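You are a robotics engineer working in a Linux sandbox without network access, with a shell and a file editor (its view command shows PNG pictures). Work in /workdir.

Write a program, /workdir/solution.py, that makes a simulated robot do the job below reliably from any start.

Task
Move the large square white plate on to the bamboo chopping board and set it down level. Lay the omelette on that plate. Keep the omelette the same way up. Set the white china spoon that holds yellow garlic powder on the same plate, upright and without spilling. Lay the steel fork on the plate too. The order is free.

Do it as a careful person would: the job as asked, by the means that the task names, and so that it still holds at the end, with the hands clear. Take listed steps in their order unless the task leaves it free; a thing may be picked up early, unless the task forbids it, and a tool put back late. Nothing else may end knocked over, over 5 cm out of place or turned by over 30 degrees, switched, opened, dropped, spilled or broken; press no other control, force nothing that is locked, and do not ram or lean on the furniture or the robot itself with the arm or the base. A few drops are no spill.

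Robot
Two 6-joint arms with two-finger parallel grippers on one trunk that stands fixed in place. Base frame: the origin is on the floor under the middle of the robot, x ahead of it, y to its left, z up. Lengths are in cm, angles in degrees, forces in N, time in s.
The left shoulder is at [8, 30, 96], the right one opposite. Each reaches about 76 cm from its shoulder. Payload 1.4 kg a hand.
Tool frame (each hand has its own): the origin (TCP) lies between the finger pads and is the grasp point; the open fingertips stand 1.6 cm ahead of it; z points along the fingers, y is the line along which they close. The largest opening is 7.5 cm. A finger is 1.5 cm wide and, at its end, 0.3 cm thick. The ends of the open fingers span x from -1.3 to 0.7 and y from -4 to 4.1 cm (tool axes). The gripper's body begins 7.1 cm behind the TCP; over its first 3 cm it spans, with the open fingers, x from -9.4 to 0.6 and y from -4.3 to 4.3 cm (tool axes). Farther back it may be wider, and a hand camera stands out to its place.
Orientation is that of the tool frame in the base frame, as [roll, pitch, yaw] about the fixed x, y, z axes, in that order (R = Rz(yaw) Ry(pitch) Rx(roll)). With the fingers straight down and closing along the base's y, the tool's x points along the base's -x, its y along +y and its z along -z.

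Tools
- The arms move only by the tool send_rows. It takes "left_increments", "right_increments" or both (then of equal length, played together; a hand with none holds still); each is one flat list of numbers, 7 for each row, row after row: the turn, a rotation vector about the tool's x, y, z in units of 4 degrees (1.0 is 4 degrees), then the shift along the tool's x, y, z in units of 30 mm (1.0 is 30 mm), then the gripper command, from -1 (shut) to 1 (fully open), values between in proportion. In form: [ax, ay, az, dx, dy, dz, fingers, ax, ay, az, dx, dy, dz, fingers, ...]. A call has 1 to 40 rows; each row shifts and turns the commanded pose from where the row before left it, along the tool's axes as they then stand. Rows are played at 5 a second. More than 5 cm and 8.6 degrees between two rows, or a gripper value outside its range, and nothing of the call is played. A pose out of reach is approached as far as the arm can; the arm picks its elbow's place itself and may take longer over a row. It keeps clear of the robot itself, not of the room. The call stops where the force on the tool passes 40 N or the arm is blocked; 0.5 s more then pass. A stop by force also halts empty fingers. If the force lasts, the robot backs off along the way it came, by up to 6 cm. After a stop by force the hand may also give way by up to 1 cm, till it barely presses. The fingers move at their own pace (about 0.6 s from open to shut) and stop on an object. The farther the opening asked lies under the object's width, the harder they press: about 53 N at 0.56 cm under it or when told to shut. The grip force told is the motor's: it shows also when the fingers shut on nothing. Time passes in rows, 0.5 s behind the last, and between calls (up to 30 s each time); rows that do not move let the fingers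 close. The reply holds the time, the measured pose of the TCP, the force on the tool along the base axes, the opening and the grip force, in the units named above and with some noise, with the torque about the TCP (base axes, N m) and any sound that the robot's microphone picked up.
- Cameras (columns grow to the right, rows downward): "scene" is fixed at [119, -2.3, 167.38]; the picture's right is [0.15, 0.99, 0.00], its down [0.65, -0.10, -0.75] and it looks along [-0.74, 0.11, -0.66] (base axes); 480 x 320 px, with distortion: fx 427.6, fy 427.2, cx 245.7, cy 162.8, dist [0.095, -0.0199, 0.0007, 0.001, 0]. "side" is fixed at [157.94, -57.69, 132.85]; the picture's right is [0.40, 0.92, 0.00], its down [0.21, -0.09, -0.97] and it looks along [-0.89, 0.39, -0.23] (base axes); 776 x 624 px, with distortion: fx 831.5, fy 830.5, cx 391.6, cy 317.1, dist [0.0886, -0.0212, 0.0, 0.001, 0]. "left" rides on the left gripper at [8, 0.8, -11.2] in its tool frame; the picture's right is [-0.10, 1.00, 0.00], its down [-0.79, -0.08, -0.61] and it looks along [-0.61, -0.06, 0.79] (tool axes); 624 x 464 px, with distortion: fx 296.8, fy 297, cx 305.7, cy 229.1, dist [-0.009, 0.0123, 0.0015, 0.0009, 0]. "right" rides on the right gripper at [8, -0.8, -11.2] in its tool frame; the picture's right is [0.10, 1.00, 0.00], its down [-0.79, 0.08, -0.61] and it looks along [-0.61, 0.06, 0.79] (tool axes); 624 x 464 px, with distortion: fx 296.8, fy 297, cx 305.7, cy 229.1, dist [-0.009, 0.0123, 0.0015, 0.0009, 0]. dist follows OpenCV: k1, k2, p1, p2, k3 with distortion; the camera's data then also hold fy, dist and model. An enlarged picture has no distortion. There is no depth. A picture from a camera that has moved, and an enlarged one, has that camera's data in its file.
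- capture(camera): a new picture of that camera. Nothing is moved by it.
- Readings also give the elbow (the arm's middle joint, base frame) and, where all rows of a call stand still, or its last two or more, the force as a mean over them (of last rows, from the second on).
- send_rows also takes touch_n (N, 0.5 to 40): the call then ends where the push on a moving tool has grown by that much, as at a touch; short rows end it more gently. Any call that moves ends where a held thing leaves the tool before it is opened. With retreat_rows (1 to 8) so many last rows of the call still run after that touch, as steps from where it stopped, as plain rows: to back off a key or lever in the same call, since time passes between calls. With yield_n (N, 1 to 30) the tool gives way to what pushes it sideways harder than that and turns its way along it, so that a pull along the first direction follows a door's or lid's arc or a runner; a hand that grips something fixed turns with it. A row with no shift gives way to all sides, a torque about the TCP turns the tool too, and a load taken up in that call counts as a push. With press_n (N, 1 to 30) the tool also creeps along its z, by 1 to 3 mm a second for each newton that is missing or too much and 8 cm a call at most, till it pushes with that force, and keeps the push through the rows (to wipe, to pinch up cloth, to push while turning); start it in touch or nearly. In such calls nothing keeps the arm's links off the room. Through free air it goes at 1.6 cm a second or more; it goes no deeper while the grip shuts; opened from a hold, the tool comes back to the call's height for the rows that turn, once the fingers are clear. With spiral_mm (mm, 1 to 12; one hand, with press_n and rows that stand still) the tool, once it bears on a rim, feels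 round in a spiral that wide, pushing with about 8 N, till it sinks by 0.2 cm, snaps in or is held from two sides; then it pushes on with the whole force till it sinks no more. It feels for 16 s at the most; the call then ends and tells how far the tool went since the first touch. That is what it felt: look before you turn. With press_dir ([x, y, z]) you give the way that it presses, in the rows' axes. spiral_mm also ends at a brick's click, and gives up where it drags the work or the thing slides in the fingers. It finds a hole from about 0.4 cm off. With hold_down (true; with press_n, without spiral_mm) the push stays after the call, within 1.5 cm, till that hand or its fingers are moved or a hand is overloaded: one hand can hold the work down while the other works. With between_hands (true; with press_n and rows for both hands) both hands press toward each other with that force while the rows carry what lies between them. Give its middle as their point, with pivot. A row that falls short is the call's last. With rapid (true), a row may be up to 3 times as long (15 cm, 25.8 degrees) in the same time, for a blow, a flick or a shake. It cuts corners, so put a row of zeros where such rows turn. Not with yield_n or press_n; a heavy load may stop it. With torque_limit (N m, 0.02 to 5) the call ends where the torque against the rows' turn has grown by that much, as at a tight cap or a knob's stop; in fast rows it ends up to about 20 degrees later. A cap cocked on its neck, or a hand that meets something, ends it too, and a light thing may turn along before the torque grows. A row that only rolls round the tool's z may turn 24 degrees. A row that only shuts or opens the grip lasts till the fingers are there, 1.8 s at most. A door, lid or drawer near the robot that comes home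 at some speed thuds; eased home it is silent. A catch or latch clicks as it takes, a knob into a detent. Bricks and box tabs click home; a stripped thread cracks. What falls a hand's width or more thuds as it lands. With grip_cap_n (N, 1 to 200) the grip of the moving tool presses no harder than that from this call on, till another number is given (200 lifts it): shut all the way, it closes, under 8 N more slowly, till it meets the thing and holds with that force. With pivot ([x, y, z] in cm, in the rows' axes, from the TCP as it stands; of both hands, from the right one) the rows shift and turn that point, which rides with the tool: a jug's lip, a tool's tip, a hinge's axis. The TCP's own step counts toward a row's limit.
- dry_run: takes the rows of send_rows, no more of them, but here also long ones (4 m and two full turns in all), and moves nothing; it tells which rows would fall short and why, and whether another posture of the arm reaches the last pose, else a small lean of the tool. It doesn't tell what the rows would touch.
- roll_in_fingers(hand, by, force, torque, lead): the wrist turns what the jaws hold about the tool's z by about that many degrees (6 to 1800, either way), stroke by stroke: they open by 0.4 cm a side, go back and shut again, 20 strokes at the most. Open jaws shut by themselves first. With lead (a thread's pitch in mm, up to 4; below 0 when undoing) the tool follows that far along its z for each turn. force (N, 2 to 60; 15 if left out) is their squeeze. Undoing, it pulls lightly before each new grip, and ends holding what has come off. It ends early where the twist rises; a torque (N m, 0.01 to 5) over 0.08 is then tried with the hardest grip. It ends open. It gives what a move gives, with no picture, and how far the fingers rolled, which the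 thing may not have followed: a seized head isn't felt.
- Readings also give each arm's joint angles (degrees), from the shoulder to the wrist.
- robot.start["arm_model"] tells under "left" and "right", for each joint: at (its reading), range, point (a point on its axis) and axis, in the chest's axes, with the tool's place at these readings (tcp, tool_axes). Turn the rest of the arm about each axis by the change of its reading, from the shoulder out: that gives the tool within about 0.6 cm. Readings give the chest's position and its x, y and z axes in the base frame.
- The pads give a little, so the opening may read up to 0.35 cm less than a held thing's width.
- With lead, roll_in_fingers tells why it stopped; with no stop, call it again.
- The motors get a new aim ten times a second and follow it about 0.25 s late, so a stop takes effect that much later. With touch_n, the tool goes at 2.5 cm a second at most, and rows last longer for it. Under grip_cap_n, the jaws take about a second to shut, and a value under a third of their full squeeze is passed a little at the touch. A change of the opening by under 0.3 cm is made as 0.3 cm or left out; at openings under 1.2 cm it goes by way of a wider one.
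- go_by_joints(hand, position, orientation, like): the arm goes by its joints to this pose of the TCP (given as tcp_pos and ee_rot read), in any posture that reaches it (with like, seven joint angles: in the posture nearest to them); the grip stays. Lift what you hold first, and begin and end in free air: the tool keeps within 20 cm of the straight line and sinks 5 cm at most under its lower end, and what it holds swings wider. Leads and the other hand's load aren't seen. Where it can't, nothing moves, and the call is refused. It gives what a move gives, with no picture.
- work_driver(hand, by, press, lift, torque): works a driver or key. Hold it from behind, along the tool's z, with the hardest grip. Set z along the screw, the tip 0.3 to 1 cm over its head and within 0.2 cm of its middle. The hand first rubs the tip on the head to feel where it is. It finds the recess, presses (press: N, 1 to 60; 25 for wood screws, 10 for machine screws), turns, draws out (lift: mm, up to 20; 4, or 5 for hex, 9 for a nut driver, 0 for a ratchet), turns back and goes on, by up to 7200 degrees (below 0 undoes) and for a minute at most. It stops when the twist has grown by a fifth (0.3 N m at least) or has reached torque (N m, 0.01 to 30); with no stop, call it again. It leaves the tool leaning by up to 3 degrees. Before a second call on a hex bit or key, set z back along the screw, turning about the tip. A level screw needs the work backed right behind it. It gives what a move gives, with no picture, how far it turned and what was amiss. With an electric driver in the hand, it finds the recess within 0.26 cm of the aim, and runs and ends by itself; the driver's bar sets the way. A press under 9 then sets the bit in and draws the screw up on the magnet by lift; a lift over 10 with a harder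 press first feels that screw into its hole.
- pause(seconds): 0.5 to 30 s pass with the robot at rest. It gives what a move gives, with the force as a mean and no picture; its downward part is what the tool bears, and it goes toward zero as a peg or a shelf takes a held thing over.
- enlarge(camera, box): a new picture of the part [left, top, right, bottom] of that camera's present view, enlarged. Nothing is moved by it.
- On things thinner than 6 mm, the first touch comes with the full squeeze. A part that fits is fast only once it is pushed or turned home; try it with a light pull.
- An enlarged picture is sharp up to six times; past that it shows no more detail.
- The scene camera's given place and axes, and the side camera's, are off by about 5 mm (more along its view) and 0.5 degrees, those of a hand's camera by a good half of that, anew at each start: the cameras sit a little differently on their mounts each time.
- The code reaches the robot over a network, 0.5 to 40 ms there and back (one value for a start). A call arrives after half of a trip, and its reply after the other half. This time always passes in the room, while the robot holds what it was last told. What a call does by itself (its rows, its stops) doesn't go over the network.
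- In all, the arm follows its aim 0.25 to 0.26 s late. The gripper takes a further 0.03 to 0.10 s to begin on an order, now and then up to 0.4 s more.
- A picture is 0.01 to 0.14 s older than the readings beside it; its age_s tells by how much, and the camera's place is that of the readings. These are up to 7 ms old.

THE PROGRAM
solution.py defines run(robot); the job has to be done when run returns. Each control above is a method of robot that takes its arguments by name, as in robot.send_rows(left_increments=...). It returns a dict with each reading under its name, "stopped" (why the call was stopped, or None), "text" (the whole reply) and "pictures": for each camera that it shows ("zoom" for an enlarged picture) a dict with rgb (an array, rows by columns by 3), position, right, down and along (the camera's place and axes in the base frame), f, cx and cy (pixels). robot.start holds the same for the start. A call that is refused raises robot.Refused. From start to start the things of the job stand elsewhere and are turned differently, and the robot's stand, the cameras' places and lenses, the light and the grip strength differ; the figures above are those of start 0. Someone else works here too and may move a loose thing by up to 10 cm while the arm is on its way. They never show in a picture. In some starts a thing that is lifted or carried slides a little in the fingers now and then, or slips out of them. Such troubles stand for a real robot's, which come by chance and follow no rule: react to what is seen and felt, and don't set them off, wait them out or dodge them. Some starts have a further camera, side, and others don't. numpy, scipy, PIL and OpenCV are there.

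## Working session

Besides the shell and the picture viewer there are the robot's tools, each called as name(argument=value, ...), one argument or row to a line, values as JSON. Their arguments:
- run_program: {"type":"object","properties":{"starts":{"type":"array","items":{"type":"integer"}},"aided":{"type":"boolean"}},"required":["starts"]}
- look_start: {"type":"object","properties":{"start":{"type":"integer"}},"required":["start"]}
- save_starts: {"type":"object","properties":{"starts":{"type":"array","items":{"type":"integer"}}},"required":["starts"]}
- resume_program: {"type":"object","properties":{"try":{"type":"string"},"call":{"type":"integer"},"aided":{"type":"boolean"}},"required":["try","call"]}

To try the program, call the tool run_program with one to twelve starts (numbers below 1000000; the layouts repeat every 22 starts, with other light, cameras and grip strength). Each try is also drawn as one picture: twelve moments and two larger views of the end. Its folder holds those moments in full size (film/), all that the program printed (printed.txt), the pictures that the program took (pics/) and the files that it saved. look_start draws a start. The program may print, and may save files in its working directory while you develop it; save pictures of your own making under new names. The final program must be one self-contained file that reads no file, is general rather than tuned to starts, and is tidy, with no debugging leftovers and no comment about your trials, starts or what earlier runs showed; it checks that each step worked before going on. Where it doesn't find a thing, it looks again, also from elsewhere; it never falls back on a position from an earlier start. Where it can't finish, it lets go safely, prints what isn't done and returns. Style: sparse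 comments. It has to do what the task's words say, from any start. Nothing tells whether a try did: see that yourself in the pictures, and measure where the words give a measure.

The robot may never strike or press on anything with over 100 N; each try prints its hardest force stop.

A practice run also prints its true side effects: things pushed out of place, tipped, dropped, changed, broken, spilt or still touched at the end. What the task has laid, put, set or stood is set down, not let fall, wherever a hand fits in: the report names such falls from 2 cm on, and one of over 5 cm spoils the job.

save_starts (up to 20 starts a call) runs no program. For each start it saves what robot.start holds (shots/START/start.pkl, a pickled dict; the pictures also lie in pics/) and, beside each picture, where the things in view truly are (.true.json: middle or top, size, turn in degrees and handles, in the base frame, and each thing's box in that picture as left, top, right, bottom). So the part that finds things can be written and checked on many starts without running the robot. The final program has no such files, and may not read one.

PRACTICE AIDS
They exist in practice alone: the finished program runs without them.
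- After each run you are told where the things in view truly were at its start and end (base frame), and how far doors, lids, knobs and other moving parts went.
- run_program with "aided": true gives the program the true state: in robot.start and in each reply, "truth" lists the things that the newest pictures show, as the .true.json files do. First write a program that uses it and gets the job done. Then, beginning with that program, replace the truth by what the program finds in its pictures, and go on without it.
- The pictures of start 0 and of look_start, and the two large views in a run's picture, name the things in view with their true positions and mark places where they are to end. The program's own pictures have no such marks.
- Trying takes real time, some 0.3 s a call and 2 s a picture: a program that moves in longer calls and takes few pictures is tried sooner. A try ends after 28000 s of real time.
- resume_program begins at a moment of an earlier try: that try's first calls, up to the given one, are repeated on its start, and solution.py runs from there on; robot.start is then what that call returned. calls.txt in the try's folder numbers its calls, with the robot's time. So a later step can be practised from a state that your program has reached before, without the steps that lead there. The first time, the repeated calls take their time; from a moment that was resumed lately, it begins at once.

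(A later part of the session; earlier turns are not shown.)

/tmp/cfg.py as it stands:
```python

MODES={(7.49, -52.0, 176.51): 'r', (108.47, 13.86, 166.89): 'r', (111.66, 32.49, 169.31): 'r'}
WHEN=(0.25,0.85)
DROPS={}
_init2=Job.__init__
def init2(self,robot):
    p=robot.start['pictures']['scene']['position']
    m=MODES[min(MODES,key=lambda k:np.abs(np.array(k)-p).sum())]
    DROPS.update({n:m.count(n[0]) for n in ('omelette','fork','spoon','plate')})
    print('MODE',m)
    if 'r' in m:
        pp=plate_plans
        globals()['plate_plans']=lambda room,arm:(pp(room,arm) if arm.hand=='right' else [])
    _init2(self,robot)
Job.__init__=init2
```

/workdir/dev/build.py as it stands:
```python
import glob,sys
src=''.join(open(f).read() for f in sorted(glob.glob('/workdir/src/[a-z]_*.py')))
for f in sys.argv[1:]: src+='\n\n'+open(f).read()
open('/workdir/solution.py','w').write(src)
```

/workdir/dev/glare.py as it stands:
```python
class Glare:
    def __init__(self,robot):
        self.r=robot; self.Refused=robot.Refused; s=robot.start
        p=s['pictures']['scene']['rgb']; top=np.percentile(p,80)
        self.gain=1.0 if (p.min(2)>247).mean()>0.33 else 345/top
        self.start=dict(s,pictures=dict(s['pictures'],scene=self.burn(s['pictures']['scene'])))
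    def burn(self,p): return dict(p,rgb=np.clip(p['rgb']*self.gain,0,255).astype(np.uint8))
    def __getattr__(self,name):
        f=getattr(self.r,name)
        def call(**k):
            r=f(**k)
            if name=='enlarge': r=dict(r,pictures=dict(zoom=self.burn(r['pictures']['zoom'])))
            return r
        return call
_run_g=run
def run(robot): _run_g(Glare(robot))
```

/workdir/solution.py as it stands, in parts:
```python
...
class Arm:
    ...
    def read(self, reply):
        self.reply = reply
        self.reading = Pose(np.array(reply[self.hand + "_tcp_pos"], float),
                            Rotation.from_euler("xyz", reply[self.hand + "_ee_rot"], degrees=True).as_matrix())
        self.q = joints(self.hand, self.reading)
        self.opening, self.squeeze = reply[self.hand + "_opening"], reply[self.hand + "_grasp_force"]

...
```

```bash
cd /workdir; python3 dev/build.py dev/tp.py dev/trace.py dev/glare.py; cat dev/tp.py dev/trace.py; cat dev/sum.sh dev/tr.sh; python3 -c "import solution"
```

```text
import pickle,time
np.set_printoptions(precision=2,suppress=True,linewidth=200)
def truth_poses(things):
    t={x['name']:x for x in things}; o={}
    if 'bamboo chopping board' in t: b=t['bamboo chopping board']; o['board']=flat_pose(*b['centre'][:2],b['foot_top_z'][0],b['yaw'])
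    if 'square dinner plate' in t: b=t['square dinner plate']; o['plate']=flat_pose(*b['centre'][:2],b['foot_top_z'][0],b['yaw'])
    if 'fork' in t: b=t['fork']; o['fork']=flat_pose(*b['centre'][:2],b['foot_top_z'][0],b['yaw'])
    if 'china garlic spoon' in t: b=t['china garlic spoon']; o['spoon']=flat_pose(*b['centre'][:2],b['foot_top_z'][0],b['yaw'])@flat_pose(1.8,0,0,0)
    if 'omelette' in t:
        b=t['omelette']; c=np.array(b['corners']); d=c[0]-c[2]; o['omelette']=flat_pose(*b['centre'][:2],b['top_z']-2.3,np.degrees(np.arctan2(d[1],d[0])))
    return o
def dump_view(v):
    return dict(f=v.f,centre=v.centre,p=v.pose.p,R=v.pose.R,rgb=v.rgb.round().astype(np.uint8),free=v.free>0.99,cast=v.cast,plate=v.plate and tuple(v.plate))
def load_view(d):
    v=View.__new__(View); v.f=d['f']; v.centre=d['centre']; v.pose=v.given=Pose(d['p'],d['R']); v.rgb=d['rgb'].astype(np.float32); v.free=d['free'].astype(np.float32)
    v.grey=v.rgb.mean(2); v.yellow=yellowness(v.rgb); v.cast=d['cast']; v.plate=d.get('plate') and Pose(*d['plate']); return v
class Logged:
    def __init__(self,robot):
        self.r=robot; self.start=robot.start; self.Refused=robot.Refused; self.log=[]; self.n=0; self.truth={}; self.note(robot.start)
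    def note(self,r):
        for t in r.get('truth') or []:
            o=self.truth.get(t['name']); self.truth[t['name']]=t
            if o and t['name'] in('square dinner plate','fork','china garlic spoon','omelette','bamboo chopping board','kitchen scale') and (o['centre'],o.get('tilt'),o.get('yaw'))!=(t['centre'],t.get('tilt'),t.get('yaw')):
                print('      TRUE #%d'%self.n,t['name'],t['centre'],'yaw',t.get('yaw'),'tilt',t.get('tilt'))
    def __getattr__(self,name):
        f=getattr(self.r,name)
        def call(**k):
            r=f(**k); self.n+=1; self.note(r)
            self.log.append((name,k,{a:b for a,b in r.items() if a not in('pictures','truth')}))
            t=r.get('text','')
            if name=='send_rows' and (r.get('stopped') or 'short' in t or 'reach' in t): print('   #%d'%self.n,r.get('stopped'),'|',' '.join(l for l in t.split('\n') if not l.startswith(('left_','right_','chest','time')))[:400])
            return r
        return call
    def save(self): pickle.dump(self.log,open('calls.pkl','wb'))
import functools
def fmt(v):
    if isinstance(v,Pose):
        return f"({v.p[0]:.2f} {v.p[1]:.2f} {v.p[2]:.2f} y{v.yaw:.0f})" if v.p.ndim==1 else 'poses'
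    if isinstance(v,Shape): return v.name
    if isinstance(v,Arm): return v.hand
    if isinstance(v,Plan): return f"plan m={v.merit:.2f} lean={np.degrees(np.arcsin(-v.hold.R[2,0])):.0f} bank={np.degrees(np.arcsin(v.hold.R[2,1])):.0f} hold={fmt(v.hold)} place={fmt(v.place)}"
    if isinstance(v,float): return f"{v:.2f}"
    if isinstance(v,tuple): return ' '.join(fmt(a) for a in v)
    if isinstance(v,(str,int,type(None))): return str(v)
    return '.'
DEV={'views':[],'finds':[]}
def traced(owner,name,extra=None):
    f=owner[name] if isinstance(owner,dict) else getattr(owner,name)
    def g(*a,**k):
        try: r=f(*a,**k)
        except Exception as e:
            print(f"#{DEV['robot'].n} {name} {fmt(a)} !! {type(e).__name__} {e}"); raise
        print(f"#{DEV['robot'].n} {name} {fmt(a) if not extra else extra(r,*a,**k)}"+('' if extra or r is None else ' -> '+fmt(r)))
        return r
    if isinstance(owner,dict): owner[name]=g
    else: setattr(owner,name,g)
def miss(arm,goal):
    return f"miss {arm.pose.p-goal.p} {turn_of(arm.pose.R@goal.R.T).round(1)} z={arm.pose.p[2]:.2f} bias {arm.bias} F={arm.reply[arm.hand+'_wrist_force']} o={arm.opening}"
def found(r,shape,views,ground,low,high,expected=None):
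    T=DEV['robot'].truth; s=''
    ids=[]
    for v in views:
        if not hasattr(v,'id'): v.id=len(DEV['views']); DEV['views'].append(dump_view(v))
        ids.append(v.id)
    t=None
    if T:
        P=truth_poses(list(T.values())); job=DEV['job']
        if 'board' in job.room and 'G' not in DEV and shape.name!='board' and len(job.room)>2:
            G=job.room['board']@P['board'].inverse()
            DEV['G']=G if abs(wrap(G.yaw))<90 else job.room['board']@flat_pose(0,0,0,180)@P['board'].inverse()
        if shape.name in P:
            t=DEV.get('G',flat_pose(0,0,0,0))@P[shape.name]; s=f" off {r[0].p-t.p} {wrap(r[0].yaw-t.yaw,shape.period):.0f}"
    DEV['finds'].append(dict(name=shape.name,ids=ids,low=low,high=high,pose=tuple(r[0]),score=r[1],truth=t and tuple(t),expected=expected and tuple(expected),held=bool(DEV['job'].hold),room={k:tuple(v) for k,v in DEV['job'].room.items()},n=DEV['robot'].n))
    return f"{shape.name} {len(views)}v {fmt(r[0])} score {r[1]:.2f}{s}"
traced(globals(),'find',found)
for n in ('laying_plan',): traced(globals(),n)
for n in ('move_plate','plate_plan','lay','seek','survey','let_go','look_round','next_thing','close_in','board_is_there','plate_has_moved'): traced(Job,n)
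traced(Arm,'lower',lambda r,a,g:miss(a,g))
traced(Job,'aim',lambda r,j,n,h:fmt(j.room[n]))
traced(Job,'look_at_hold',lambda r,j,v:fmt(j.hold))
traced(Job,'calibrate',lambda r,job,a:f"{a.hand} {a.errors.x} {[round(float(np.median(np.abs(f(a.errors.x)))),2) for f in a.errors.terms]} t={a.reply['time']}")
traced(Job,'travel',lambda r,job,a,g,*x:miss(a,g))
traced(Arm,'glide',lambda r,a,g,*x,**k:miss(a,g))
traced(Arm,'settle',lambda r,a,g,*x,**k:miss(a,g))
traced(Arm,'grip',lambda r,a,*x,**k:f"{x} o={a.opening} f={a.reply[a.hand+'_grasp_force']} z={a.pose.p[2]:.2f}")
_init=Job.__init__
def init(self,robot): DEV['job']=self; _init(self,robot)
Job.__init__=init
_run=globals().get('run') or (lambda robot: Job(robot).work())
def run(robot):
    DEV['robot']=robot=Logged(robot); t=time.time()
    try:
        with open('trace.txt','w',buffering=1) as f, contextlib.redirect_stdout(f): _run(robot)
    finally:
        L=open('trace.txt').read().split('\n')
        print('\n'.join(l[:110] for l in L if ('!!' in l and 'close_in' not in l) or l.startswith(('Not done','   #')))[-250:])
        robot.save(); pickle.dump({k:DEV[k] for k in ('views','finds')},open('views.pkl','wb')); print('real',round(time.time()-t))
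#!/bin/bash
for r in /workdir/runs/$1; do echo "== $(basename $r) $(tail -1 $r/printed.txt)"; grep -h "!!\|^Not done" $r/trace.txt | grep -v "Stopped left\|close_in\|glide\|lower\|settle" | sed -E 's/ +/ /g; s/; the commanded.*//; s/, None//g' | cut -c1-100 | awk '{k=$0; sub(/^#[0-9]+/,"",k)} k!=p{print} {p=k}'; done
#!/bin/bash
# tr.sh RUN FROM TO [grep -v pattern]
awk -v a=$2 -v b=$3 '{ if (match($0,/#[0-9]+/)) { n=substr($0,RSTART+1,RLENGTH-1)+0 } if (n>=a && n<=b) print }' /workdir/runs/$1/trace.txt | grep -v "board_is_there\|look_round\|${4:-zzzz}" | sed -E 's/ bias \[[^]]*\]//; s/ +/ /g; s/china garlic //; s/square dinner //' | cut -c1-${W:-135}
```

run_program(
  starts=[318,400,401,402,403,404],
  aided=true,
)

```text
start 318: the program ran to its end; ended at 488 s after 241 calls; force stops 0; side effects: none; picture: runs/040_start318/film.png
truly, at the start (base frame, cm): square dinner plate middle [50.0, -12.0, 93.1], turned -90.0 degrees; chopping board top [50.7, 10.5, 91.7], turned 0.0 degrees; omelette middle [46.5, 33.0, 91.0]; china garlic spoon middle [55.0, 39.7, 91.4], turned 38.0 degrees; fork middle [37.5, 43.9, 91.1], turned 83.0 degrees; bamboo chopping board middle [49.0, 13.0, 90.9], turned 0.0 degrees; kitchen scale tare button middle [39.4, -17.5, 91.9], slid to -0.0 (shut 0.0, open 0.2); kitchen scale middle [48.0, -12.0, 90.9], turned -90.0 degrees
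truly, at the end (base frame, cm): square dinner plate middle [49.4, 12.0, 93.0], turned -90.0 degrees; chopping board top [50.7, 10.5, 91.7], turned 0.0 degrees; omelette middle [48.5, 7.6, 93.6]; china garlic spoon middle [49.8, 17.0, 93.9], turned -22.0 degrees; fork middle [49.4, 12.2, 94.1], turned -26.0 degrees; bamboo chopping board middle [49.0, 13.0, 90.9], turned 0.0 degrees
truly, parts that move: kitchen scale tare button slides from 0 (shut) to 2 (open) mm: -0 at the start, -0 to -0 on the way, -0 at the end; top right island drawer slides from 0 (shut) to 475 (open) mm: 0 at the start, 0 to 0 on the way, 0 at the end; second right island drawer slides from 0 (shut) to 475 (open) mm: 0 at the start, 0 to 0 on the way, 0 at the end; island cupboard door turns from 0 (shut) to 108 (open) degrees: 0 at the start, 0 to 0 on the way, 0 at the end

real 938

start 400: the program ran to its end; ended at 345 s after 200 calls; force stops 0; side effects: none; picture: runs/040_start400/film.png
truly, at the start (base frame, cm): square dinner plate middle [55.0, -7.0, 93.1], turned -90.0 degrees; chopping board top [55.7, 15.5, 91.7], turned 0.0 degrees; omelette middle [51.5, 38.0, 91.0]; china garlic spoon middle [61.9, 47.1, 91.4], turned 97.0 degrees; fork middle [46.0, 55.9, 91.1], turned -74.0 degrees; kitchen scale tare button middle [44.4, -12.5, 91.9], slid to -0.0 (shut 0.0, open 0.2); bamboo chopping board middle [54.0, 18.0, 90.9], turned 0.0 degrees; kitchen scale middle [53.0, -7.0, 90.9], turned -90.0 degrees; top right island drawer middle [62.7, -13.0, 77.9], slid to 0.0 (shut 0.0, open 47.5); island cupboard door middle [42.9, 44.9, 51.0], turned to 0.0 degrees (shut 0.0, open 108.0); second right island drawer middle [62.7, -13.0, 63.5],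 slid to 0.0 (shut 0.0, open 47.5)
truly, at the end (base frame, cm): square dinner plate middle [54.5, 16.6, 93.0], turned -90.0 degrees; chopping board top [55.7, 15.5, 91.7], turned 0.0 degrees; omelette middle [52.5, 12.8, 93.5]; china garlic spoon middle [54.4, 21.7, 93.9], turned -16.0 degrees; fork middle [54.6, 17.5, 94.2], turned 164.0 degrees; bamboo chopping board middle [54.0, 18.0, 90.9], turned 0.0 degrees; kitchen scale tare button middle [44.4, -12.5, 91.9], slid to -0.0 (shut 0.0, open 0.2)
truly, parts that move: kitchen scale tare button slides from 0 (shut) to 2 (open) mm: -0 at the start, -0 to -0 on the way, -0 at the end; top right island drawer slides from 0 (shut) to 475 (open) mm: 0 at the start, 0 to 0 on the way, 0 at the end; island cupboard door turns from 0 (shut) to 108 (open) degrees: 0 at the start, 0 to 0 on the way, 0 at the end; second right island drawer slides from 0 (shut) to 475 (open) mm: 0 at the start, 0 to 0 on the way, 0 at the end
#159 lay . spoon !! Lost the spoon is not in the fingers
real 742

start 401: the program ran to its end; ended at 316 s after 171 calls; force stops 0; side effects: none; picture: runs/040_start401/film.png
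truly, at the start (base frame, cm): square dinner plate middle [50.0, -12.0, 93.1], turned -90.0 degrees; chopping board top [50.7, 10.5, 91.7], turned 0.0 degrees; omelette middle [46.5, 33.0, 91.0]; china garlic spoon middle [48.3, 41.4, 91.4], turned 47.0 degrees; fork middle [35.0, 41.0, 91.1], turned -90.0 degrees; bamboo chopping board middle [49.0, 13.0, 90.9], turned 0.0 degrees; kitchen scale tare button middle [39.4, -17.5, 91.9], slid to -0.0 (shut 0.0, open 0.2); kitchen scale middle [48.0, -12.0, 90.9], turned -90.0 degrees
truly, at the end (base frame, cm): square dinner plate middle [49.1, 11.9, 93.0], turned -90.0 degrees; chopping board top [50.7, 10.5, 91.7], turned 0.0 degrees; omelette middle [46.5, 8.4, 93.6]; china garlic spoon middle [49.7, 17.1, 93.9], turned -23.0 degrees; fork middle [49.6, 12.7, 94.1], turned 155.0 degrees; kitchen scale tare button middle [39.4, -17.5, 91.9], slid to -0.0 (shut 0.0, open 0.2); bamboo chopping board middle [49.0, 13.0, 90.9], turned 0.0 degrees
truly, parts that move: kitchen scale tare button slides from 0 (shut) to 2 (open) mm: -0 at the start, -0 to -0 on the way, -0 at the end; top right island drawer slides from 0 (shut) to 475 (open) mm: 0 at the start, 0 to 0 on the way, 0 at the end; second right island drawer slides from 0 (shut) to 475 (open) mm: 0 at the start, 0 to 0 on the way, 0 at the end; island cupboard door turns from 0 (shut) to 108 (open) degrees: 0 at the start, 0 to 0 on the way, 0 at the end

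real 645

start 402: the program ran to its end; ended at 330 s after 181 calls; force stops 0; side effects: none; picture: runs/040_start402/film.png
truly, at the start (base frame, cm): square dinner plate middle [50.0, -12.0, 93.1], turned -90.0 degrees; chopping board top [50.7, 10.5, 91.7], turned 0.0 degrees; omelette middle [46.5, 33.0, 91.0]; china garlic spoon middle [55.1, 38.8, 91.4], turned -90.0 degrees; fork middle [43.9, 44.9, 91.1], turned 70.0 degrees; bamboo chopping board middle [49.0, 13.0, 90.9], turned 0.0 degrees; kitchen scale tare button middle [39.4, -17.5, 91.9], slid to -0.0 (shut 0.0, open 0.2); kitchen scale middle [48.0, -12.0, 90.9], turned -90.0 degrees
truly, at the end (base frame, cm): square dinner plate middle [49.0, 11.7, 93.0], turned -90.0 degrees; chopping board top [50.7, 10.5, 91.7], turned 0.0 degrees; omelette middle [46.4, 7.8, 93.6]; china garlic spoon middle [52.0, 15.8, 93.9], turned 160.0 degrees; fork middle [49.1, 12.4, 94.1], turned -23.0 degrees; bamboo chopping board middle [49.0, 13.0, 90.9], turned 0.0 degrees
truly, parts that move: kitchen scale tare button slides from 0 (shut) to 2 (open) mm: -0 at the start, -0 to -0 on the way, -0 at the end; top right island drawer slides from 0 (shut) to 475 (open) mm: 0 at the start, 0 to 0 on the way, 0 at the end; second right island drawer slides from 0 (shut) to 475 (open) mm: 0 at the start, 0 to 0 on the way, 0 at the end

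real 704

start 403: the program ran to its end; ended at 293 s after 171 calls; force stops 0; side effects: none; picture: runs/040_start403/film.png
truly, at the start (base frame, cm): square dinner plate middle [50.0, -12.0, 93.1], turned -90.0 degrees; chopping board top [50.7, 10.5, 91.7], turned 0.0 degrees; omelette middle [46.5, 33.0, 91.0]; china garlic spoon middle [52.1, 29.6, 91.4], turned -136.0 degrees; fork middle [41.3, 41.4, 91.1], turned 177.0 degrees; bamboo chopping board middle [49.0, 13.0, 90.9], turned 0.0 degrees; kitchen scale tare button middle [39.4, -17.5, 91.9], slid to -0.0 (shut 0.0, open 0.2); kitchen scale middle [48.0, -12.0, 90.9], turned -90.0 degrees
truly, at the end (base frame, cm): square dinner plate middle [49.2, 11.9, 93.0], turned -90.0 degrees; chopping board top [50.7, 10.5, 91.7], turned 0.0 degrees; omelette middle [48.3, 7.6, 93.6]; china garlic spoon middle [52.1, 15.9, 93.9], turned 167.0 degrees; fork middle [49.9, 12.8, 94.1], turned 157.0 degrees; kitchen scale tare button middle [39.4, -17.5, 91.9], slid to -0.0 (shut 0.0, open 0.2); bamboo chopping board middle [49.0, 13.0, 90.9], turned 0.0 degrees
truly, parts that move: kitchen scale tare button slides from 0 (shut) to 2 (open) mm: -0 at the start, -0 to -0 on the way, -0 at the end; top right island drawer slides from 0 (shut) to 475 (open) mm: 0 at the start, 0 to 0 on the way, 0 at the end; second right island drawer slides from 0 (shut) to 475 (open) mm: 0 at the start, 0 to 0 on the way, 0 at the end; island cupboard door turns from 0 (shut) to 108 (open) degrees: 0 at the start, 0 to 0 on the way, 0 at the end

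real 636

start 404: the program ran to its end; ended at 454 s after 213 calls; force stops 0; side effects: none; picture: runs/040_start404/film.png
truly, at the start (base frame, cm): square dinner plate middle [50.0, -12.0, 93.1], turned -90.0 degrees; chopping board top [50.7, 10.5, 91.7], turned 0.0 degrees; omelette middle [46.5, 33.0, 91.0]; china garlic spoon middle [55.4, 36.6, 91.4], turned -45.0 degrees; fork middle [36.4, 38.3, 91.1], turned -98.0 degrees; bamboo chopping board middle [49.0, 13.0, 90.9], turned 0.0 degrees; kitchen scale tare button middle [39.4, -17.5, 91.9], slid to -0.0 (shut 0.0, open 0.2); kitchen scale middle [48.0, -12.0, 90.9], turned -90.0 degrees
truly, at the end (base frame, cm): square dinner plate middle [49.6, 11.3, 93.0], turned -90.0 degrees; chopping board top [50.7, 10.5, 91.7], turned 0.0 degrees; omelette middle [48.8, 6.6, 93.6]; china garlic spoon middle [50.2, 15.9, 93.9], turned -24.0 degrees; fork middle [50.5, 11.5, 94.0], turned 158.0 degrees; kitchen scale tare button middle [39.4, -17.5, 91.9], slid to -0.0 (shut 0.0, open 0.2); bamboo chopping board middle [49.0, 13.0, 90.9], turned 0.0 degrees
truly, parts that move: kitchen scale tare button slides from 0 (shut) to 2 (open) mm: -0 at the start, -0 to -0 on the way, -0 at the end; top right island drawer slides from 0 (shut) to 475 (open) mm: 0 at the start, 0 to 0 on the way, 0 at the end; second right island drawer slides from 0 (shut) to 475 (open) mm: 0 at the start, 0 to 0 on the way, 0 at the end; island cupboard door turns from 0 (shut) to 108 (open) degrees: 0 at the start, 0 to 0 on the way, 0 at the end

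real 866
```

```bash
cd /workdir; for s in 318 400 401 402 403 404; do echo == $s; grep -n "find plate\|!!\|seek" runs/040_start$s/trace.txt | sed -E 's/ +/ /g' | cut -c1-130 | head -30; done
```

```text
== 318
4:#5 find plate 1v (36.30 13.10 91.80 y76) score -0.05 off [-13.7 25.1 0. ] -14
16:#31 find plate 3v (47.90 14.70 91.80 y-2) score -0.02 off [-2.1 26.7 0. ] -2
20:#39 find plate 5v (51.25 -11.60 91.80 y0) score 0.04 off [1.25 0.4 0. ] 0
21:#40 find plate 3v (51.25 -11.60 91.80 y0) score 0.05 off [1.25 0.4 0. ] 0
22:#40 seek . .
37:#59 seek . .
42:#64 find plate 1v (51.25 -11.30 91.80 y0) score 0.02 off [-0.03 0.21 0. ] -0
48:#68 find plate 1v (51.25 -11.30 91.80 y0) score 0.07 off [-0.03 0.21 0. ] -0
68:#82 find plate 1v (50.51 12.39 91.80 y0) score 0.49 off [-0.05 0. 0.1 ] -0
81:#102 seek . .
110:#120 find plate 2v (50.61 12.39 91.80 y0) score 0.39 off [0.05 0. 0.1 ] -0
127:#129 find plate 1v (50.51 12.39 91.80 y0) score 0.49 off [-0.05 0. 0.1 ] -0
139:#148 seek . .
163:#166 find plate 2v (50.61 12.59 91.80 y0) score 0.24 off [0.05 0.2 0.1 ] -0
179:#176 find plate 1v (50.51 12.39 91.80 y0) score 0.49 off [-0.05 0. 0.1 ] -0
191:#195 seek . .
214:#212 find plate 2v (50.61 12.59 91.80 y0) score 0.22 off [0.05 0.2 0.1 ] -0
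234:#221 find plate 1v (50.61 12.59 91.80 y0) score 0.46 off [-0.05 0.1 0.1 ] -0
247:#241 seek . .
== 400
6:#7 find plate 1v (55.05 -4.45 91.80 y13) score -0.00 off [0.05 2.55 0. ] 13
18:#34 find plate 3v (54.35 -4.55 91.80 y16) score 0.04 off [-0.65 2.45 0. ] 16
22:#42 find plate 5v (54.90 -6.50 91.80 y88) score 0.21 off [-0.1 0.5 0. ] -2
23:#43 find plate 3v (54.90 -6.50 91.80 y88) score 0.20 off [-0.1 0.5 0. ] -2
24:#43 seek . .
32:#50 seek . .
37:#55 find plate 1v (54.90 -6.40 91.80 y88) score 0.13 off [0.12 0.19 0. ] -2
43:#61 find plate 1v (54.90 -6.30 91.80 y91) score 0.21 off [0.12 0.29 0. ] 1
64:#76 find plate 1v (54.13 17.11 91.80 y91) score 0.46 off [-0.15 0.1 0.1 ] 1
101:#101 find plate 2v (54.33 17.21 91.80 y92) score 0.43 off [0.05 0.2 0.1 ] 2
120:#111 find plate 1v (54.13 17.11 91.80 y91) score 0.45 off [-0.15 0.1 0.1 ] 1
151:#134 find plate 2v (54.33 16.91 91.80 y91) score 0.27 off [ 0.05 -0.1 0.1 ] 1
168:#143 find plate 1v (54.13 17.11 91.80 y91) score 0.45 off [-0.15 0.1 0.1 ] 1
191:#159 lay . spoon !! Lost the spoon is not in the fingers
198:#165 find plate 1v (54.13 17.11 91.80 y91) score 0.45 off [-0.15 0.1 0.1 ] 1
226:#187 find plate 2v (54.43 17.01 91.80 y91) score 0.26 off [0.15 0. 0.1 ] 1
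243:#196 find plate 1v (54.13 17.11 91.80 y91) score 0.45 off [-0.15 0.1 0.1 ] 1
== 401
4:#5 find plate 1v (50.05 -10.60 91.80 y5) score -0.01 off [0.05 1.4 0. ] 5
16:#31 find plate 3v (50.25 -9.90 91.80 y7) score 0.04 off [0.25 2.1 0. ] 7
20:#39 find plate 5v (49.15 -12.75 91.80 y0) score 0.11 off [-0.85 -0.75 0. ] 0
21:#40 find plate 3v (49.15 -12.75 91.80 y0) score 0.11 off [-0.85 -0.75 0. ] 0
22:#40 seek . .
30:#47 seek . .
35:#52 find plate 1v (49.25 -12.45 91.80 y1) score 0.12 off [0.05 0.34 0. ] 1
41:#56 find plate 1v (49.25 -12.45 91.80 y2) score 0.19 off [0.05 0.34 0. ] 2
61:#70 find plate 1v (48.16 11.12 91.80 y0) score 0.39 off [-0.15 0. 0.1 ] 0
94:#93 find plate 2v (48.26 11.22 91.80 y1) score 0.37 off [-0.05 0.1 0.1 ] 1
114:#103 find plate 1v (48.16 11.12 91.80 y0) score 0.39 off [-0.15 0. 0.1 ] 0
147:#127 find plate 2v (48.36 11.32 91.80 y2) score 0.23 off [0.05 0.2 0.1 ] 2
164:#136 find plate 1v (48.16 11.12 91.80 y0) score 0.38 off [-0.15 0. 0.1 ] 0
192:#158 find plate 2v (48.36 11.32 91.80 y2) score 0.26 off [0.05 0.2 0.1 ] 2
209:#167 find plate 1v (48.16 11.12 91.80 y0) score 0.39 off [-0.15 0. 0.1 ] 0
== 402
4:#5 find plate 1v (45.65 12.30 91.80 y-2) score -0.06 off [-4.35 24.3 0. ] -2
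16:#31 find plate 3v (46.15 13.75 91.80 y87) score 0.01 off [-3.85 25.75 0. ] -3
20:#39 find plate 5v (50.10 -12.00 91.80 y-1) score 0.08 off [0.1 0. 0. ] -1
21:#40 find plate 3v (50.10 -12.00 91.80 y-1) score 0.08 off [0.1 0. 0. ] -1
22:#40 seek . .
35:#58 seek . .
40:#63 find plate 1v (49.60 -11.90 91.80 y0) score 0.08 off [-0.33 0.26 0. ] 0
46:#67 find plate 1v (49.90 -12.00 91.80 y0) score 0.05 off [-0.03 0.16 0. ] 0
65:#80 find plate 1v (49.17 11.55 91.80 y0) score 0.45 off [0.06 0. 0.1 ] 0
103:#105 find plate 2v (49.17 11.65 91.80 y0) score 0.47 off [0.06 0.1 0.1 ] 0
120:#114 find plate 1v (49.17 11.55 91.80 y0) score 0.44 off [0.06 0. 0.1 ] 0
151:#137 find plate 2v (49.17 11.55 91.80 y0) score 0.30 off [0.06 0. 0.1 ] 0
168:#146 find plate 1v (49.17 11.55 91.80 y0) score 0.44 off [0.06 0. 0.1 ] 0
196:#168 find plate 2v (49.27 11.55 91.80 y-1) score 0.21 off [0.16 0. 0.1 ] -1
213:#177 find plate 1v (49.17 11.55 91.80 y0) score 0.44 off [0.06 0. 0.1 ] 0
== 403
4:#5 find plate 1v (46.55 12.20 91.80 y0) score -0.08 off [-3.45 24.2 0. ] 0
16:#31 find plate 3v (49.50 -11.75 91.80 y1) score 0.12 off [-0.5 0.25 0. ] 1
17:#32 find plate 1v (49.60 -11.65 91.80 y0) score 0.08 off [-0.4 0.35 0. ] 0
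21:#40 find plate 5v (49.65 -11.65 91.80 y1) score 0.11 off [-0.35 0.35 0. ] 1
22:#41 find plate 3v (49.65 -11.65 91.80 y0) score 0.09 off [-0.35 0.35 0. ] 0
23:#41 seek . .
31:#48 seek . .
36:#53 find plate 1v (49.65 -11.65 91.80 y0) score 0.15 off [0.02 0.16 0. ] -0
42:#58 find plate 1v (49.65 -11.65 91.80 y0) score 0.19 off [0.02 0.16 0. ] -0
61:#71 find plate 1v (48.66 12.08 91.80 y1) score 0.44 off [-0.05 0. 0.1 ] 1
97:#95 find plate 2v (48.76 12.28 91.80 y2) score 0.41 off [0.05 0.2 0.1 ] 2
116:#105 find plate 1v (48.66 12.08 91.80 y1) score 0.44 off [-0.05 0. 0.1 ] 1
145:#127 find plate 2v (48.76 12.28 91.80 y1) score 0.28 off [0.05 0.2 0.1 ] 1
162:#136 find plate 1v (48.66 12.08 91.80 y1) score 0.44 off [-0.05 0. 0.1 ] 1
190:#158 find plate 2v (48.76 12.18 91.80 y2) score 0.22 off [0.05 0.1 0.1 ] 2
207:#167 find plate 1v (48.66 12.18 91.80 y1) score 0.44 off [-0.05 0.1 0.1 ] 1
== 404
4:#5 find plate 1v (50.35 -12.25 91.80 y-1) score 0.08 off [ 0.35 -0.25 0. ] -1
16:#29 find plate 1v (51.60 -12.00 91.80 y1) score 0.24 off [1.6 0. 0. ] 1
30:#47 seek . .
35:#52 find plate 1v (51.60 -12.20 91.80 y1) score 0.32 off [0.08 0.3 0. ] 0
41:#56 find plate 1v (51.60 -12.20 91.80 y1) score 0.27 off [0.08 0.3 0. ] 0
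59:#69 find plate 1v (51.30 10.80 91.80 y1) score 0.29 off [ 0.25 -0. 0.1 ] 0
72:#89 seek . .
101:#107 find plate 2v (51.20 10.70 91.80 y1) score 0.14 off [ 0.15 -0.1 0.1 ] 0
118:#116 find plate 1v (51.30 10.80 91.80 y2) score 0.30 off [ 0.25 -0. 0.1 ] 2
131:#136 seek . .
155:#153 find plate 2v (51.30 10.80 91.80 y1) score 0.25 off [ 0.25 -0. 0.1 ] 0
172:#162 find plate 1v (51.30 10.80 91.80 y1) score 0.30 off [ 0.25 -0. 0.1 ] 0
185:#182 seek . .
208:#199 find plate 2v (51.40 11.10 91.80 y-1) score 0.23 off [0.35 0.3 0.1 ] -1
226:#209 find plate 1v (51.30 10.80 91.80 y1) score 0.30 off [ 0.25 -0. 0.1 ] 0
```

```bash
cd /workdir; cp -r src /tmp/src_040; cat dev/inject.py dev/mkcfg.py
```

```text
import zlib
_trace=Arm.trace
def trace(self,poses,**o):
    job=DEV['job']
    if 'rng' not in DEV:
        DEV['rng']=np.random.default_rng(zlib.crc32(DEV['robot'].start['pictures']['scene']['rgb'].tobytes())); DEV['left']=dict(DROPS)
        for k,v in DROPS.items(): DEV['left'][k]=int(v)+(DEV['rng'].random()<v%1)
    name=job.at_work and job.at_work[1]
    import sys as _s
    if job.hold and DEV['left'].get(name,0)>0 and _s._getframe(1).f_code.co_name in('carry','carry_plate') and len(poses)>8:
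        DEV['left']=dict(DEV['left']); DEV['left'][name]-=1
        k=int(len(poses)*DEV['rng'].uniform(*WHEN))+1
        _trace(self,poses[:k],rest=0,**o)
        gap=self.gap; self.gap=min(7.5,max(self.opening,GRIPS[name].width if name in GRIPS else 1.5)+1.0); self.play([],4); self.gap=gap
        if name!='plate': self.play([],4)
        else: self.gap=RIM_OPENING
        t={x:y for x,y in DEV['robot'].truth.items() if name in x}
        print(f"#{DEV['robot'].n} DROP !! {name} {k}/{len(poses)}",[(v['centre'],v.get('yaw'),v.get('tilt')) for v in t.values()][:1])
        self.aim,self.bias=self.reading,np.zeros(6)
        raise Stopped('left the tool')
    return _trace(self,poses,**o)
Arm.trace=trace
# mkcfg.py start:mode ...   mode letters: o f s p (drops), r (right arm for the plate), F (two fork drops)
import sys,glob,json
table={}
for arg in sys.argv[1:]:
    s,m=arg.split(':')
    g=glob.glob(f'/workdir/runs/*_start{s}/pics/000_scene.json')+glob.glob(f'/workdir/shots/{s}/pics/*scene.json')
    table[tuple(json.load(open(g[0]))['position'])]=m
open('/tmp/cfg.py','w').write(f'''
MODES={table!r}
WHEN=(0.25,0.85)
DROPS={{}}
_init2=Job.__init__
def init2(self,robot):
    p=robot.start['pictures']['scene']['position']
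    m=MODES[min(MODES,key=lambda k:np.abs(np.array(k)-p).sum())]
    DROPS.update({{n:m.count(n[0]) for n in ('omelette','fork','spoon','plate')}})
    print('MODE',m)
    if 'r' in m:
        pp=plate_plans
        globals()['plate_plans']=lambda room,arm:(pp(room,arm) if arm.hand=='right' else [])
    _init2(self,robot)
Job.__init__=init2
''')
```

```bash
cd /workdir; python3 dev/mkcfg.py 85:of 61:p 64:r 67:n 265:n 319:n && python3 dev/build.py dev/tp.py dev/trace.py /tmp/cfg.py dev/inject.py && python3 -c "import solution"
```

```text
(no output)
```

run_program(
  starts=[85,61,64,67,265,319],
  aided=true,
)

```text
start 85: the program ran to its end; ended at 401 s after 228 calls; force stops 0; side effects: none; picture: runs/041_start85/film.png
truly, at the start (base frame, cm): square dinner plate middle [50.0, -12.0, 93.1], turned -90.0 degrees; chopping board top [50.7, 10.5, 91.7], turned 0.0 degrees; omelette middle [46.5, 33.0, 91.0]; china garlic spoon middle [54.8, 28.7, 91.4], turned 168.0 degrees; fork middle [43.4, 39.2, 91.1], turned -180.0 degrees; bamboo chopping board middle [49.0, 13.0, 90.9], turned 0.0 degrees; kitchen scale tare button middle [39.4, -17.5, 91.9], slid to -0.0 (shut 0.0, open 0.2); kitchen scale middle [48.0, -12.0, 90.9], turned -90.0 degrees
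truly, at the end (base frame, cm): square dinner plate middle [49.2, 11.5, 93.0], turned -90.0 degrees; chopping board top [50.7, 10.5, 91.7], turned 0.0 degrees; omelette middle [48.7, 6.8, 93.6]; china garlic spoon middle [51.6, 15.8, 93.9], turned 155.0 degrees; fork middle [47.1, 13.7, 94.3], turned 159.0 degrees; kitchen scale tare button middle [39.4, -17.5, 91.9], slid to -0.0 (shut 0.0, open 0.2); bamboo chopping board middle [49.0, 13.0, 90.9], turned 0.0 degrees
truly, parts that move: kitchen scale tare button slides from 0 (shut) to 2 (open) mm: -0 at the start, -0 to -0 on the way, -0 at the end; top right island drawer slides from 0 (shut) to 475 (open) mm: 0 at the start, 0 to 0 on the way, 0 at the end; second right island drawer slides from 0 (shut) to 475 (open) mm: 0 at the start, 0 to 0 on the way, 0 at the end; island cupboard door turns from 0 (shut) to 108 (open) degrees: 0 at the start, 0 to 0 on the way, 0 at the end
#82 DROP !! omelette 28/33 [([46.7, 10.3, 93.5], None, None)]
#82 lay . omelette !! Stopped left the tool
#151 DROP !! fork 13/36 [([45.3, 31.4, 91.7], 169.0, 6)]
#151 lay . fork !! Stopped left the tool
real 782

start 61: the program ran to its end; ended at 332 s after 186 calls; force stops 0; side effects: none; picture: runs/041_start61/film.png
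truly, at the start (base frame, cm): square dinner plate middle [55.0, -7.0, 93.1], turned -90.0 degrees; chopping board top [55.7, 15.5, 91.7], turned 0.0 degrees; omelette middle [51.5, 38.0, 91.0]; china garlic spoon middle [56.2, 46.8, 91.4], turned -156.0 degrees; fork middle [42.8, 50.3, 91.1], turned -95.0 degrees; kitchen scale tare button middle [44.4, -12.5, 91.9], slid to -0.0 (shut 0.0, open 0.2); bamboo chopping board middle [54.0, 18.0, 90.9], turned 0.0 degrees; kitchen scale middle [53.0, -7.0, 90.9], turned -90.0 degrees; top right island drawer middle [62.7, -13.0, 77.9], slid to 0.0 (shut 0.0, open 47.5); island cupboard door middle [42.9, 44.9, 51.0], turned to 0.0 degrees (shut 0.0, open 108.0); second right island drawer middle [62.7, -13.0, 63.5], slid to 0.0 (shut 0.0, open 47.5)
truly, at the end (base frame, cm): square dinner plate middle [54.4, 16.8, 93.0], turned -90.0 degrees; chopping board top [55.7, 15.5, 91.7], turned 0.0 degrees; omelette middle [52.5, 12.5, 93.6]; china garlic spoon middle [57.1, 20.5, 93.9], turned 165.0 degrees; fork middle [54.6, 17.6, 94.1], turned 164.0 degrees; bamboo chopping board middle [54.0, 18.0, 90.9], turned 0.0 degrees; kitchen scale tare button middle [44.4, -12.5, 91.9], slid to -0.0 (shut 0.0, open 0.2)
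truly, parts that move: kitchen scale tare button slides from 0 (shut) to 2 (open) mm: -0 at the start, -0 to -0 on the way, -0 at the end; top right island drawer slides from 0 (shut) to 475 (open) mm: 0 at the start, 0 to 0 on the way, 0 at the end; island cupboard door turns from 0 (shut) to 108 (open) degrees: 0 at the start, 0 to 0 on the way, 0 at the end; second right island drawer slides from 0 (shut) to 475 (open) mm: 0 at the start, 0 to 0 on the way, 0 at the end
#52 DROP !! plate 8/26 [([55.1, -1.1, 94.4], -89.0, 11)]
#52 move_plate . !! Stopped left the tool
real 599

start 64: the program ran to its end; ended at 318 s after 185 calls; force stops 0; side effects: none; picture: runs/041_start64/film.png
truly, at the start (base frame, cm): square dinner plate middle [50.0, -12.0, 93.1], turned -90.0 degrees; chopping board top [50.7, 10.5, 91.7], turned 0.0 degrees; omelette middle [46.5, 33.0, 91.0]; china garlic spoon middle [56.3, 32.0, 91.4], turned -147.0 degrees; fork middle [44.8, 45.5, 91.1], turned 12.0 degrees; bamboo chopping board middle [49.0, 13.0, 90.9], turned 0.0 degrees; kitchen scale tare button middle [39.4, -17.5, 91.9], slid to -0.0 (shut 0.0, open 0.2); kitchen scale middle [48.0, -12.0, 90.9], turned -90.0 degrees
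truly, at the end (base frame, cm): square dinner plate middle [49.4, 11.4, 93.0], turned -91.0 degrees; chopping board top [50.7, 10.5, 91.7], turned 0.0 degrees; omelette middle [46.5, 7.6, 93.6]; china garlic spoon middle [52.5, 15.0, 93.9], turned 156.0 degrees; fork middle [49.5, 11.6, 94.1], turned -26.0 degrees; kitchen scale tare button middle [39.4, -17.5, 91.9], slid to -0.0 (shut 0.0, open 0.2); bamboo chopping board middle [49.0, 13.0, 90.9], turned 0.0 degrees; kitchen scale middle [48.0, -12.0, 90.9], turned -90.0 degrees
truly, parts that move: kitchen scale tare button slides from 0 (shut) to 2 (open) mm: -0 at the start, -0 to -0 on the way, -0 at the end; top right island drawer slides from 0 (shut) to 475 (open) mm: 0 at the start, 0 to 0 on the way, 0 at the end; second right island drawer slides from 0 (shut) to 475 (open) mm: 0 at the start, 0 to 0 on the way, 0 at the end; island cupboard door turns from 0 (shut) to 108 (open) degrees: 0 at the start, 0 to 0 on the way, 0 at the end

real 604

start 67: the program ran to its end; ended at 374 s after 190 calls; force stops 0; side effects: none; picture: runs/041_start67/film.png
truly, at the start (base frame, cm): square dinner plate middle [55.0, -22.0, 93.1], turned -90.0 degrees; chopping board top [55.7, 0.5, 91.7], turned 0.0 degrees; omelette middle [51.5, 23.0, 91.0]; china garlic spoon middle [58.8, 29.0, 91.4], turned 113.0 degrees; fork middle [41.5, 28.7, 91.1], turned -78.0 degrees; kitchen scale middle [53.0, -22.0, 90.9], turned -90.0 degrees; top right island drawer middle [62.7, -28.0, 77.9], slid to 0.0 (shut 0.0, open 47.5); bamboo chopping board middle [54.0, 3.0, 90.9], turned 0.0 degrees; island cupboard door middle [42.9, 29.9, 51.0], turned to 0.0 degrees (shut 0.0, open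 108.0); second right island drawer middle [62.7, -28.0, 63.5], slid to 0.0 (shut 0.0, open 47.5)
truly, at the end (base frame, cm): square dinner plate middle [54.2, 1.3, 93.0], turned -90.0 degrees; chopping board top [55.7, 0.5, 91.7], turned 0.0 degrees; omelette middle [51.0, -1.7, 93.5]; china garlic spoon middle [58.0, 5.1, 93.9], turned 168.0 degrees; fork middle [54.5, 2.2, 94.1], turned -40.0 degrees; kitchen scale tare button middle [44.4, -27.5, 91.9], slid to -0.0 (shut 0.0, open 0.2); kitchen scale middle [53.0, -22.0, 90.9], turned -90.0 degrees
truly, parts that move: top right island drawer slides from 0 (shut) to 475 (open) mm: 0 at the start, 0 to 0 on the way, 0 at the end; island cupboard door turns from 0 (shut) to 108 (open) degrees: 0 at the start, 0 to 0 on the way, 0 at the end; second right island drawer slides from 0 (shut) to 475 (open) mm: 0 at the start, 0 to 0 on the way, 0 at the end; kitchen scale tare button slides from 0 (shut) to 2 (open) mm: -0 at the start, -0 to -0 on the way, -0 at the end
   #113 stopped in row 8 (left hand): the held thing left the tool; the commanded pose is now the measured one
#113 lay . fork !! Stopped stopped in row 8 (left hand): the held thing left the tool; the commanded pose is n
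real 676

start 265: the program ran to its end; ended at 314 s after 161 calls; force stops 0; side effects: none; picture: runs/041_start265/film.png
truly, at the start (base frame, cm): square dinner plate middle [55.0, -22.0, 93.1], turned -90.0 degrees; chopping board top [55.7, 0.5, 91.7], turned 0.0 degrees; omelette middle [51.5, 23.0, 91.0]; china garlic spoon middle [58.8, 29.0, 91.4], turned 113.0 degrees; fork middle [41.5, 28.7, 91.1], turned -78.0 degrees; kitchen scale middle [53.0, -22.0, 90.9], turned -90.0 degrees; top right island drawer middle [62.7, -28.0, 77.9], slid to 0.0 (shut 0.0, open 47.5); bamboo chopping board middle [54.0, 3.0, 90.9], turned 0.0 degrees; island cupboard door middle [42.9, 29.9, 51.0], turned to 0.0 degrees (shut 0.0, open 108.0); second right island drawer middle [62.7, -28.0, 63.5], slid to 0.0 (shut 0.0, open 47.5)
truly, at the end (base frame, cm): square dinner plate middle [54.0, 1.2, 93.0], turned -90.0 degrees; chopping board top [55.7, 0.5, 91.7], turned 0.0 degrees; omelette middle [51.7, -2.1, 93.5]; china garlic spoon middle [58.1, 5.3, 94.0], turned 160.0 degrees; fork middle [53.7, 2.7, 94.0], turned -33.0 degrees; kitchen scale tare button middle [44.4, -27.5, 91.9], slid to -0.0 (shut 0.0, open 0.2); kitchen scale middle [53.0, -22.0, 90.9], turned -90.0 degrees
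truly, parts that move: top right island drawer slides from 0 (shut) to 475 (open) mm: 0 at the start, 0 to 0 on the way, 0 at the end; island cupboard door turns from 0 (shut) to 108 (open) degrees: 0 at the start, 0 to 0 on the way, 0 at the end; second right island drawer slides from 0 (shut) to 475 (open) mm: 0 at the start, 0 to 0 on the way, 0 at the end; kitchen scale tare button slides from 0 (shut) to 2 (open) mm: -0 at the start, -0 to -0 on the way, -0 at the end

real 588

start 319: the program ran to its end; ended at 278 s after 159 calls; force stops 0; side effects: none; picture: runs/041_start319/film.png
truly, at the start (base frame, cm): square dinner plate middle [50.0, -12.0, 93.1], turned -90.0 degrees; chopping board top [50.7, 10.5, 91.7], turned 0.0 degrees; omelette middle [46.5, 33.0, 91.0]; china garlic spoon middle [54.3, 29.4, 91.4], turned -143.0 degrees; fork middle [39.8, 44.7, 91.1], turned 51.0 degrees; bamboo chopping board middle [49.0, 13.0, 90.9], turned 0.0 degrees; kitchen scale tare button middle [39.4, -17.5, 91.9], slid to -0.0 (shut 0.0, open 0.2); kitchen scale middle [48.0, -12.0, 90.9], turned -90.0 degrees
truly, at the end (base frame, cm): square dinner plate middle [49.0, 11.6, 93.0], turned -90.0 degrees; chopping board top [50.7, 10.5, 91.7], turned 0.0 degrees; omelette middle [46.4, 7.9, 93.6]; china garlic spoon middle [52.2, 15.0, 93.9], turned 158.0 degrees; fork middle [49.0, 12.1, 94.1], turned -24.0 degrees; bamboo chopping board middle [49.0, 13.0, 90.9], turned 0.0 degrees; kitchen scale middle [48.0, -12.0, 90.9], turned -90.0 degrees
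truly, parts that move: kitchen scale tare button slides from 0 (shut) to 2 (open) mm: -0 at the start, -0 to -0 on the way, -0 at the end; top right island drawer slides from 0 (shut) to 475 (open) mm: 0 at the start, 0 to 0 on the way, 0 at the end; second right island drawer slides from 0 (shut) to 475 (open) mm: 0 at the start, 0 to 0 on the way, 0 at the end; island cupboard door turns from 0 (shut) to 108 (open) degrees: 0 at the start, 0 to 0 on the way, 0 at the end

real 521
```

```bash
cd /workdir; cat dev/ends.py; python3 dev/ends.py '04[01]_*'; python3 dev/build.py; md5sum solution.py; wc solution.py; awk 'length>120{print FILENAME": "FNR}' solution.py; python3 -m pyflakes solution.py 2>&1 | head; python3 - <<'E'
import ast,re,collections
s=open('/workdir/solution.py').read()
t=ast.parse(s)
names=[]
for n in ast.walk(t):
    if isinstance(n,(ast.FunctionDef,ast.ClassDef)): names.append(n.name)
for n in t.body:
    if isinstance(n,ast.Assign):
        for x in ast.walk(n.targets[0]):
            if isinstance(x,ast.Name): names.append(x.id)
    if isinstance(n,(ast.Import,ast.ImportFrom)):
        names+= [a.asname or a.name for a in n.names]
attrs=set(re.findall(r'self\.(\w+)',s))
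for n in set(names)|attrs:
    if len(re.findall(r'\b'+n+r'\b',s))<2: print('unused',n)
print([l.strip() for l in s.split('\n') if 'print(' in l or 'open(' in l or 'truth' in l])
print('\n'.join(l[l.index('#'):] for l in s.split('\n') if '#' in l))
E
```

```text
import glob,sys
from PIL import Image, ImageDraw
runs=sorted(glob.glob('runs/'+sys.argv[1]))
W,H=400,300
M=Image.new('RGB',(W*4,H*((len(runs)+3)//4)))
for k,r in enumerate(runs):
    z=sorted(glob.glob(r+'/pics/*_zoom.png'))[-5]
    im=Image.open(z).convert('RGB'); im.thumbnail((W,H)); ImageDraw.Draw(im).text((4,4),r[5:],fill='red')
    M.paste(im,(k%4*W,k//4*H))
M.save('/tmp/ends.png')
8c8d86a77a719e8b07f754fb210ee053  solution.py
 1489  7992 68936 solution.py
python3.13: No module named pyflakes
unused run
unused __matmul__
['print("Not done:", "; ".join(STEPS[name] for name in job.undone()), f"({trouble})")']
# ---------------------------------------------------------------- geometry
# ---------------------------------------------------------------- the arms' build
# ---------------------------------------------------------------- the things' shapes
# Each has its origin on what it stands on, and x along its length.
# A mark is (x, y, z, what is to be seen there, weight); the weights' sizes add up to one.
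# ---------------------------------------------------------------- seeing
# ---------------------------------------------------------------- one arm
# degrees per N m that the motors do not read
# and those that they do read
# Joint offsets, shift and tilt of the mount, shift and turn of the camera.
# ---------------------------------------------------------------- what stands where
# ---------------------------------------------------------------- choosing holds and places
# Where along it and how askew a thing may be taken, its height and width there, how much deeper to go after a miss,
# the fingers' opening before and on it, their force, how far its ends droop, its place on the plate, and how far
# from the middle it may end.
# while sliding on; the rise keeps the lower finger off the scale
# The hold is the tool's pose in the thing's frame, the place the thing's pose at the end.
# ---------------------------------------------------------------- the job
# ------------------------------------------------------------ getting about
# a stop has left the aim out of step
# ------------------------------------------------------------ looking
# ------------------------------------------------------------ taking hold and letting go
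# ------------------------------------------------------------ the plate
# ------------------------------------------------------------ the things
# ------------------------------------------------------------ all in turn
```

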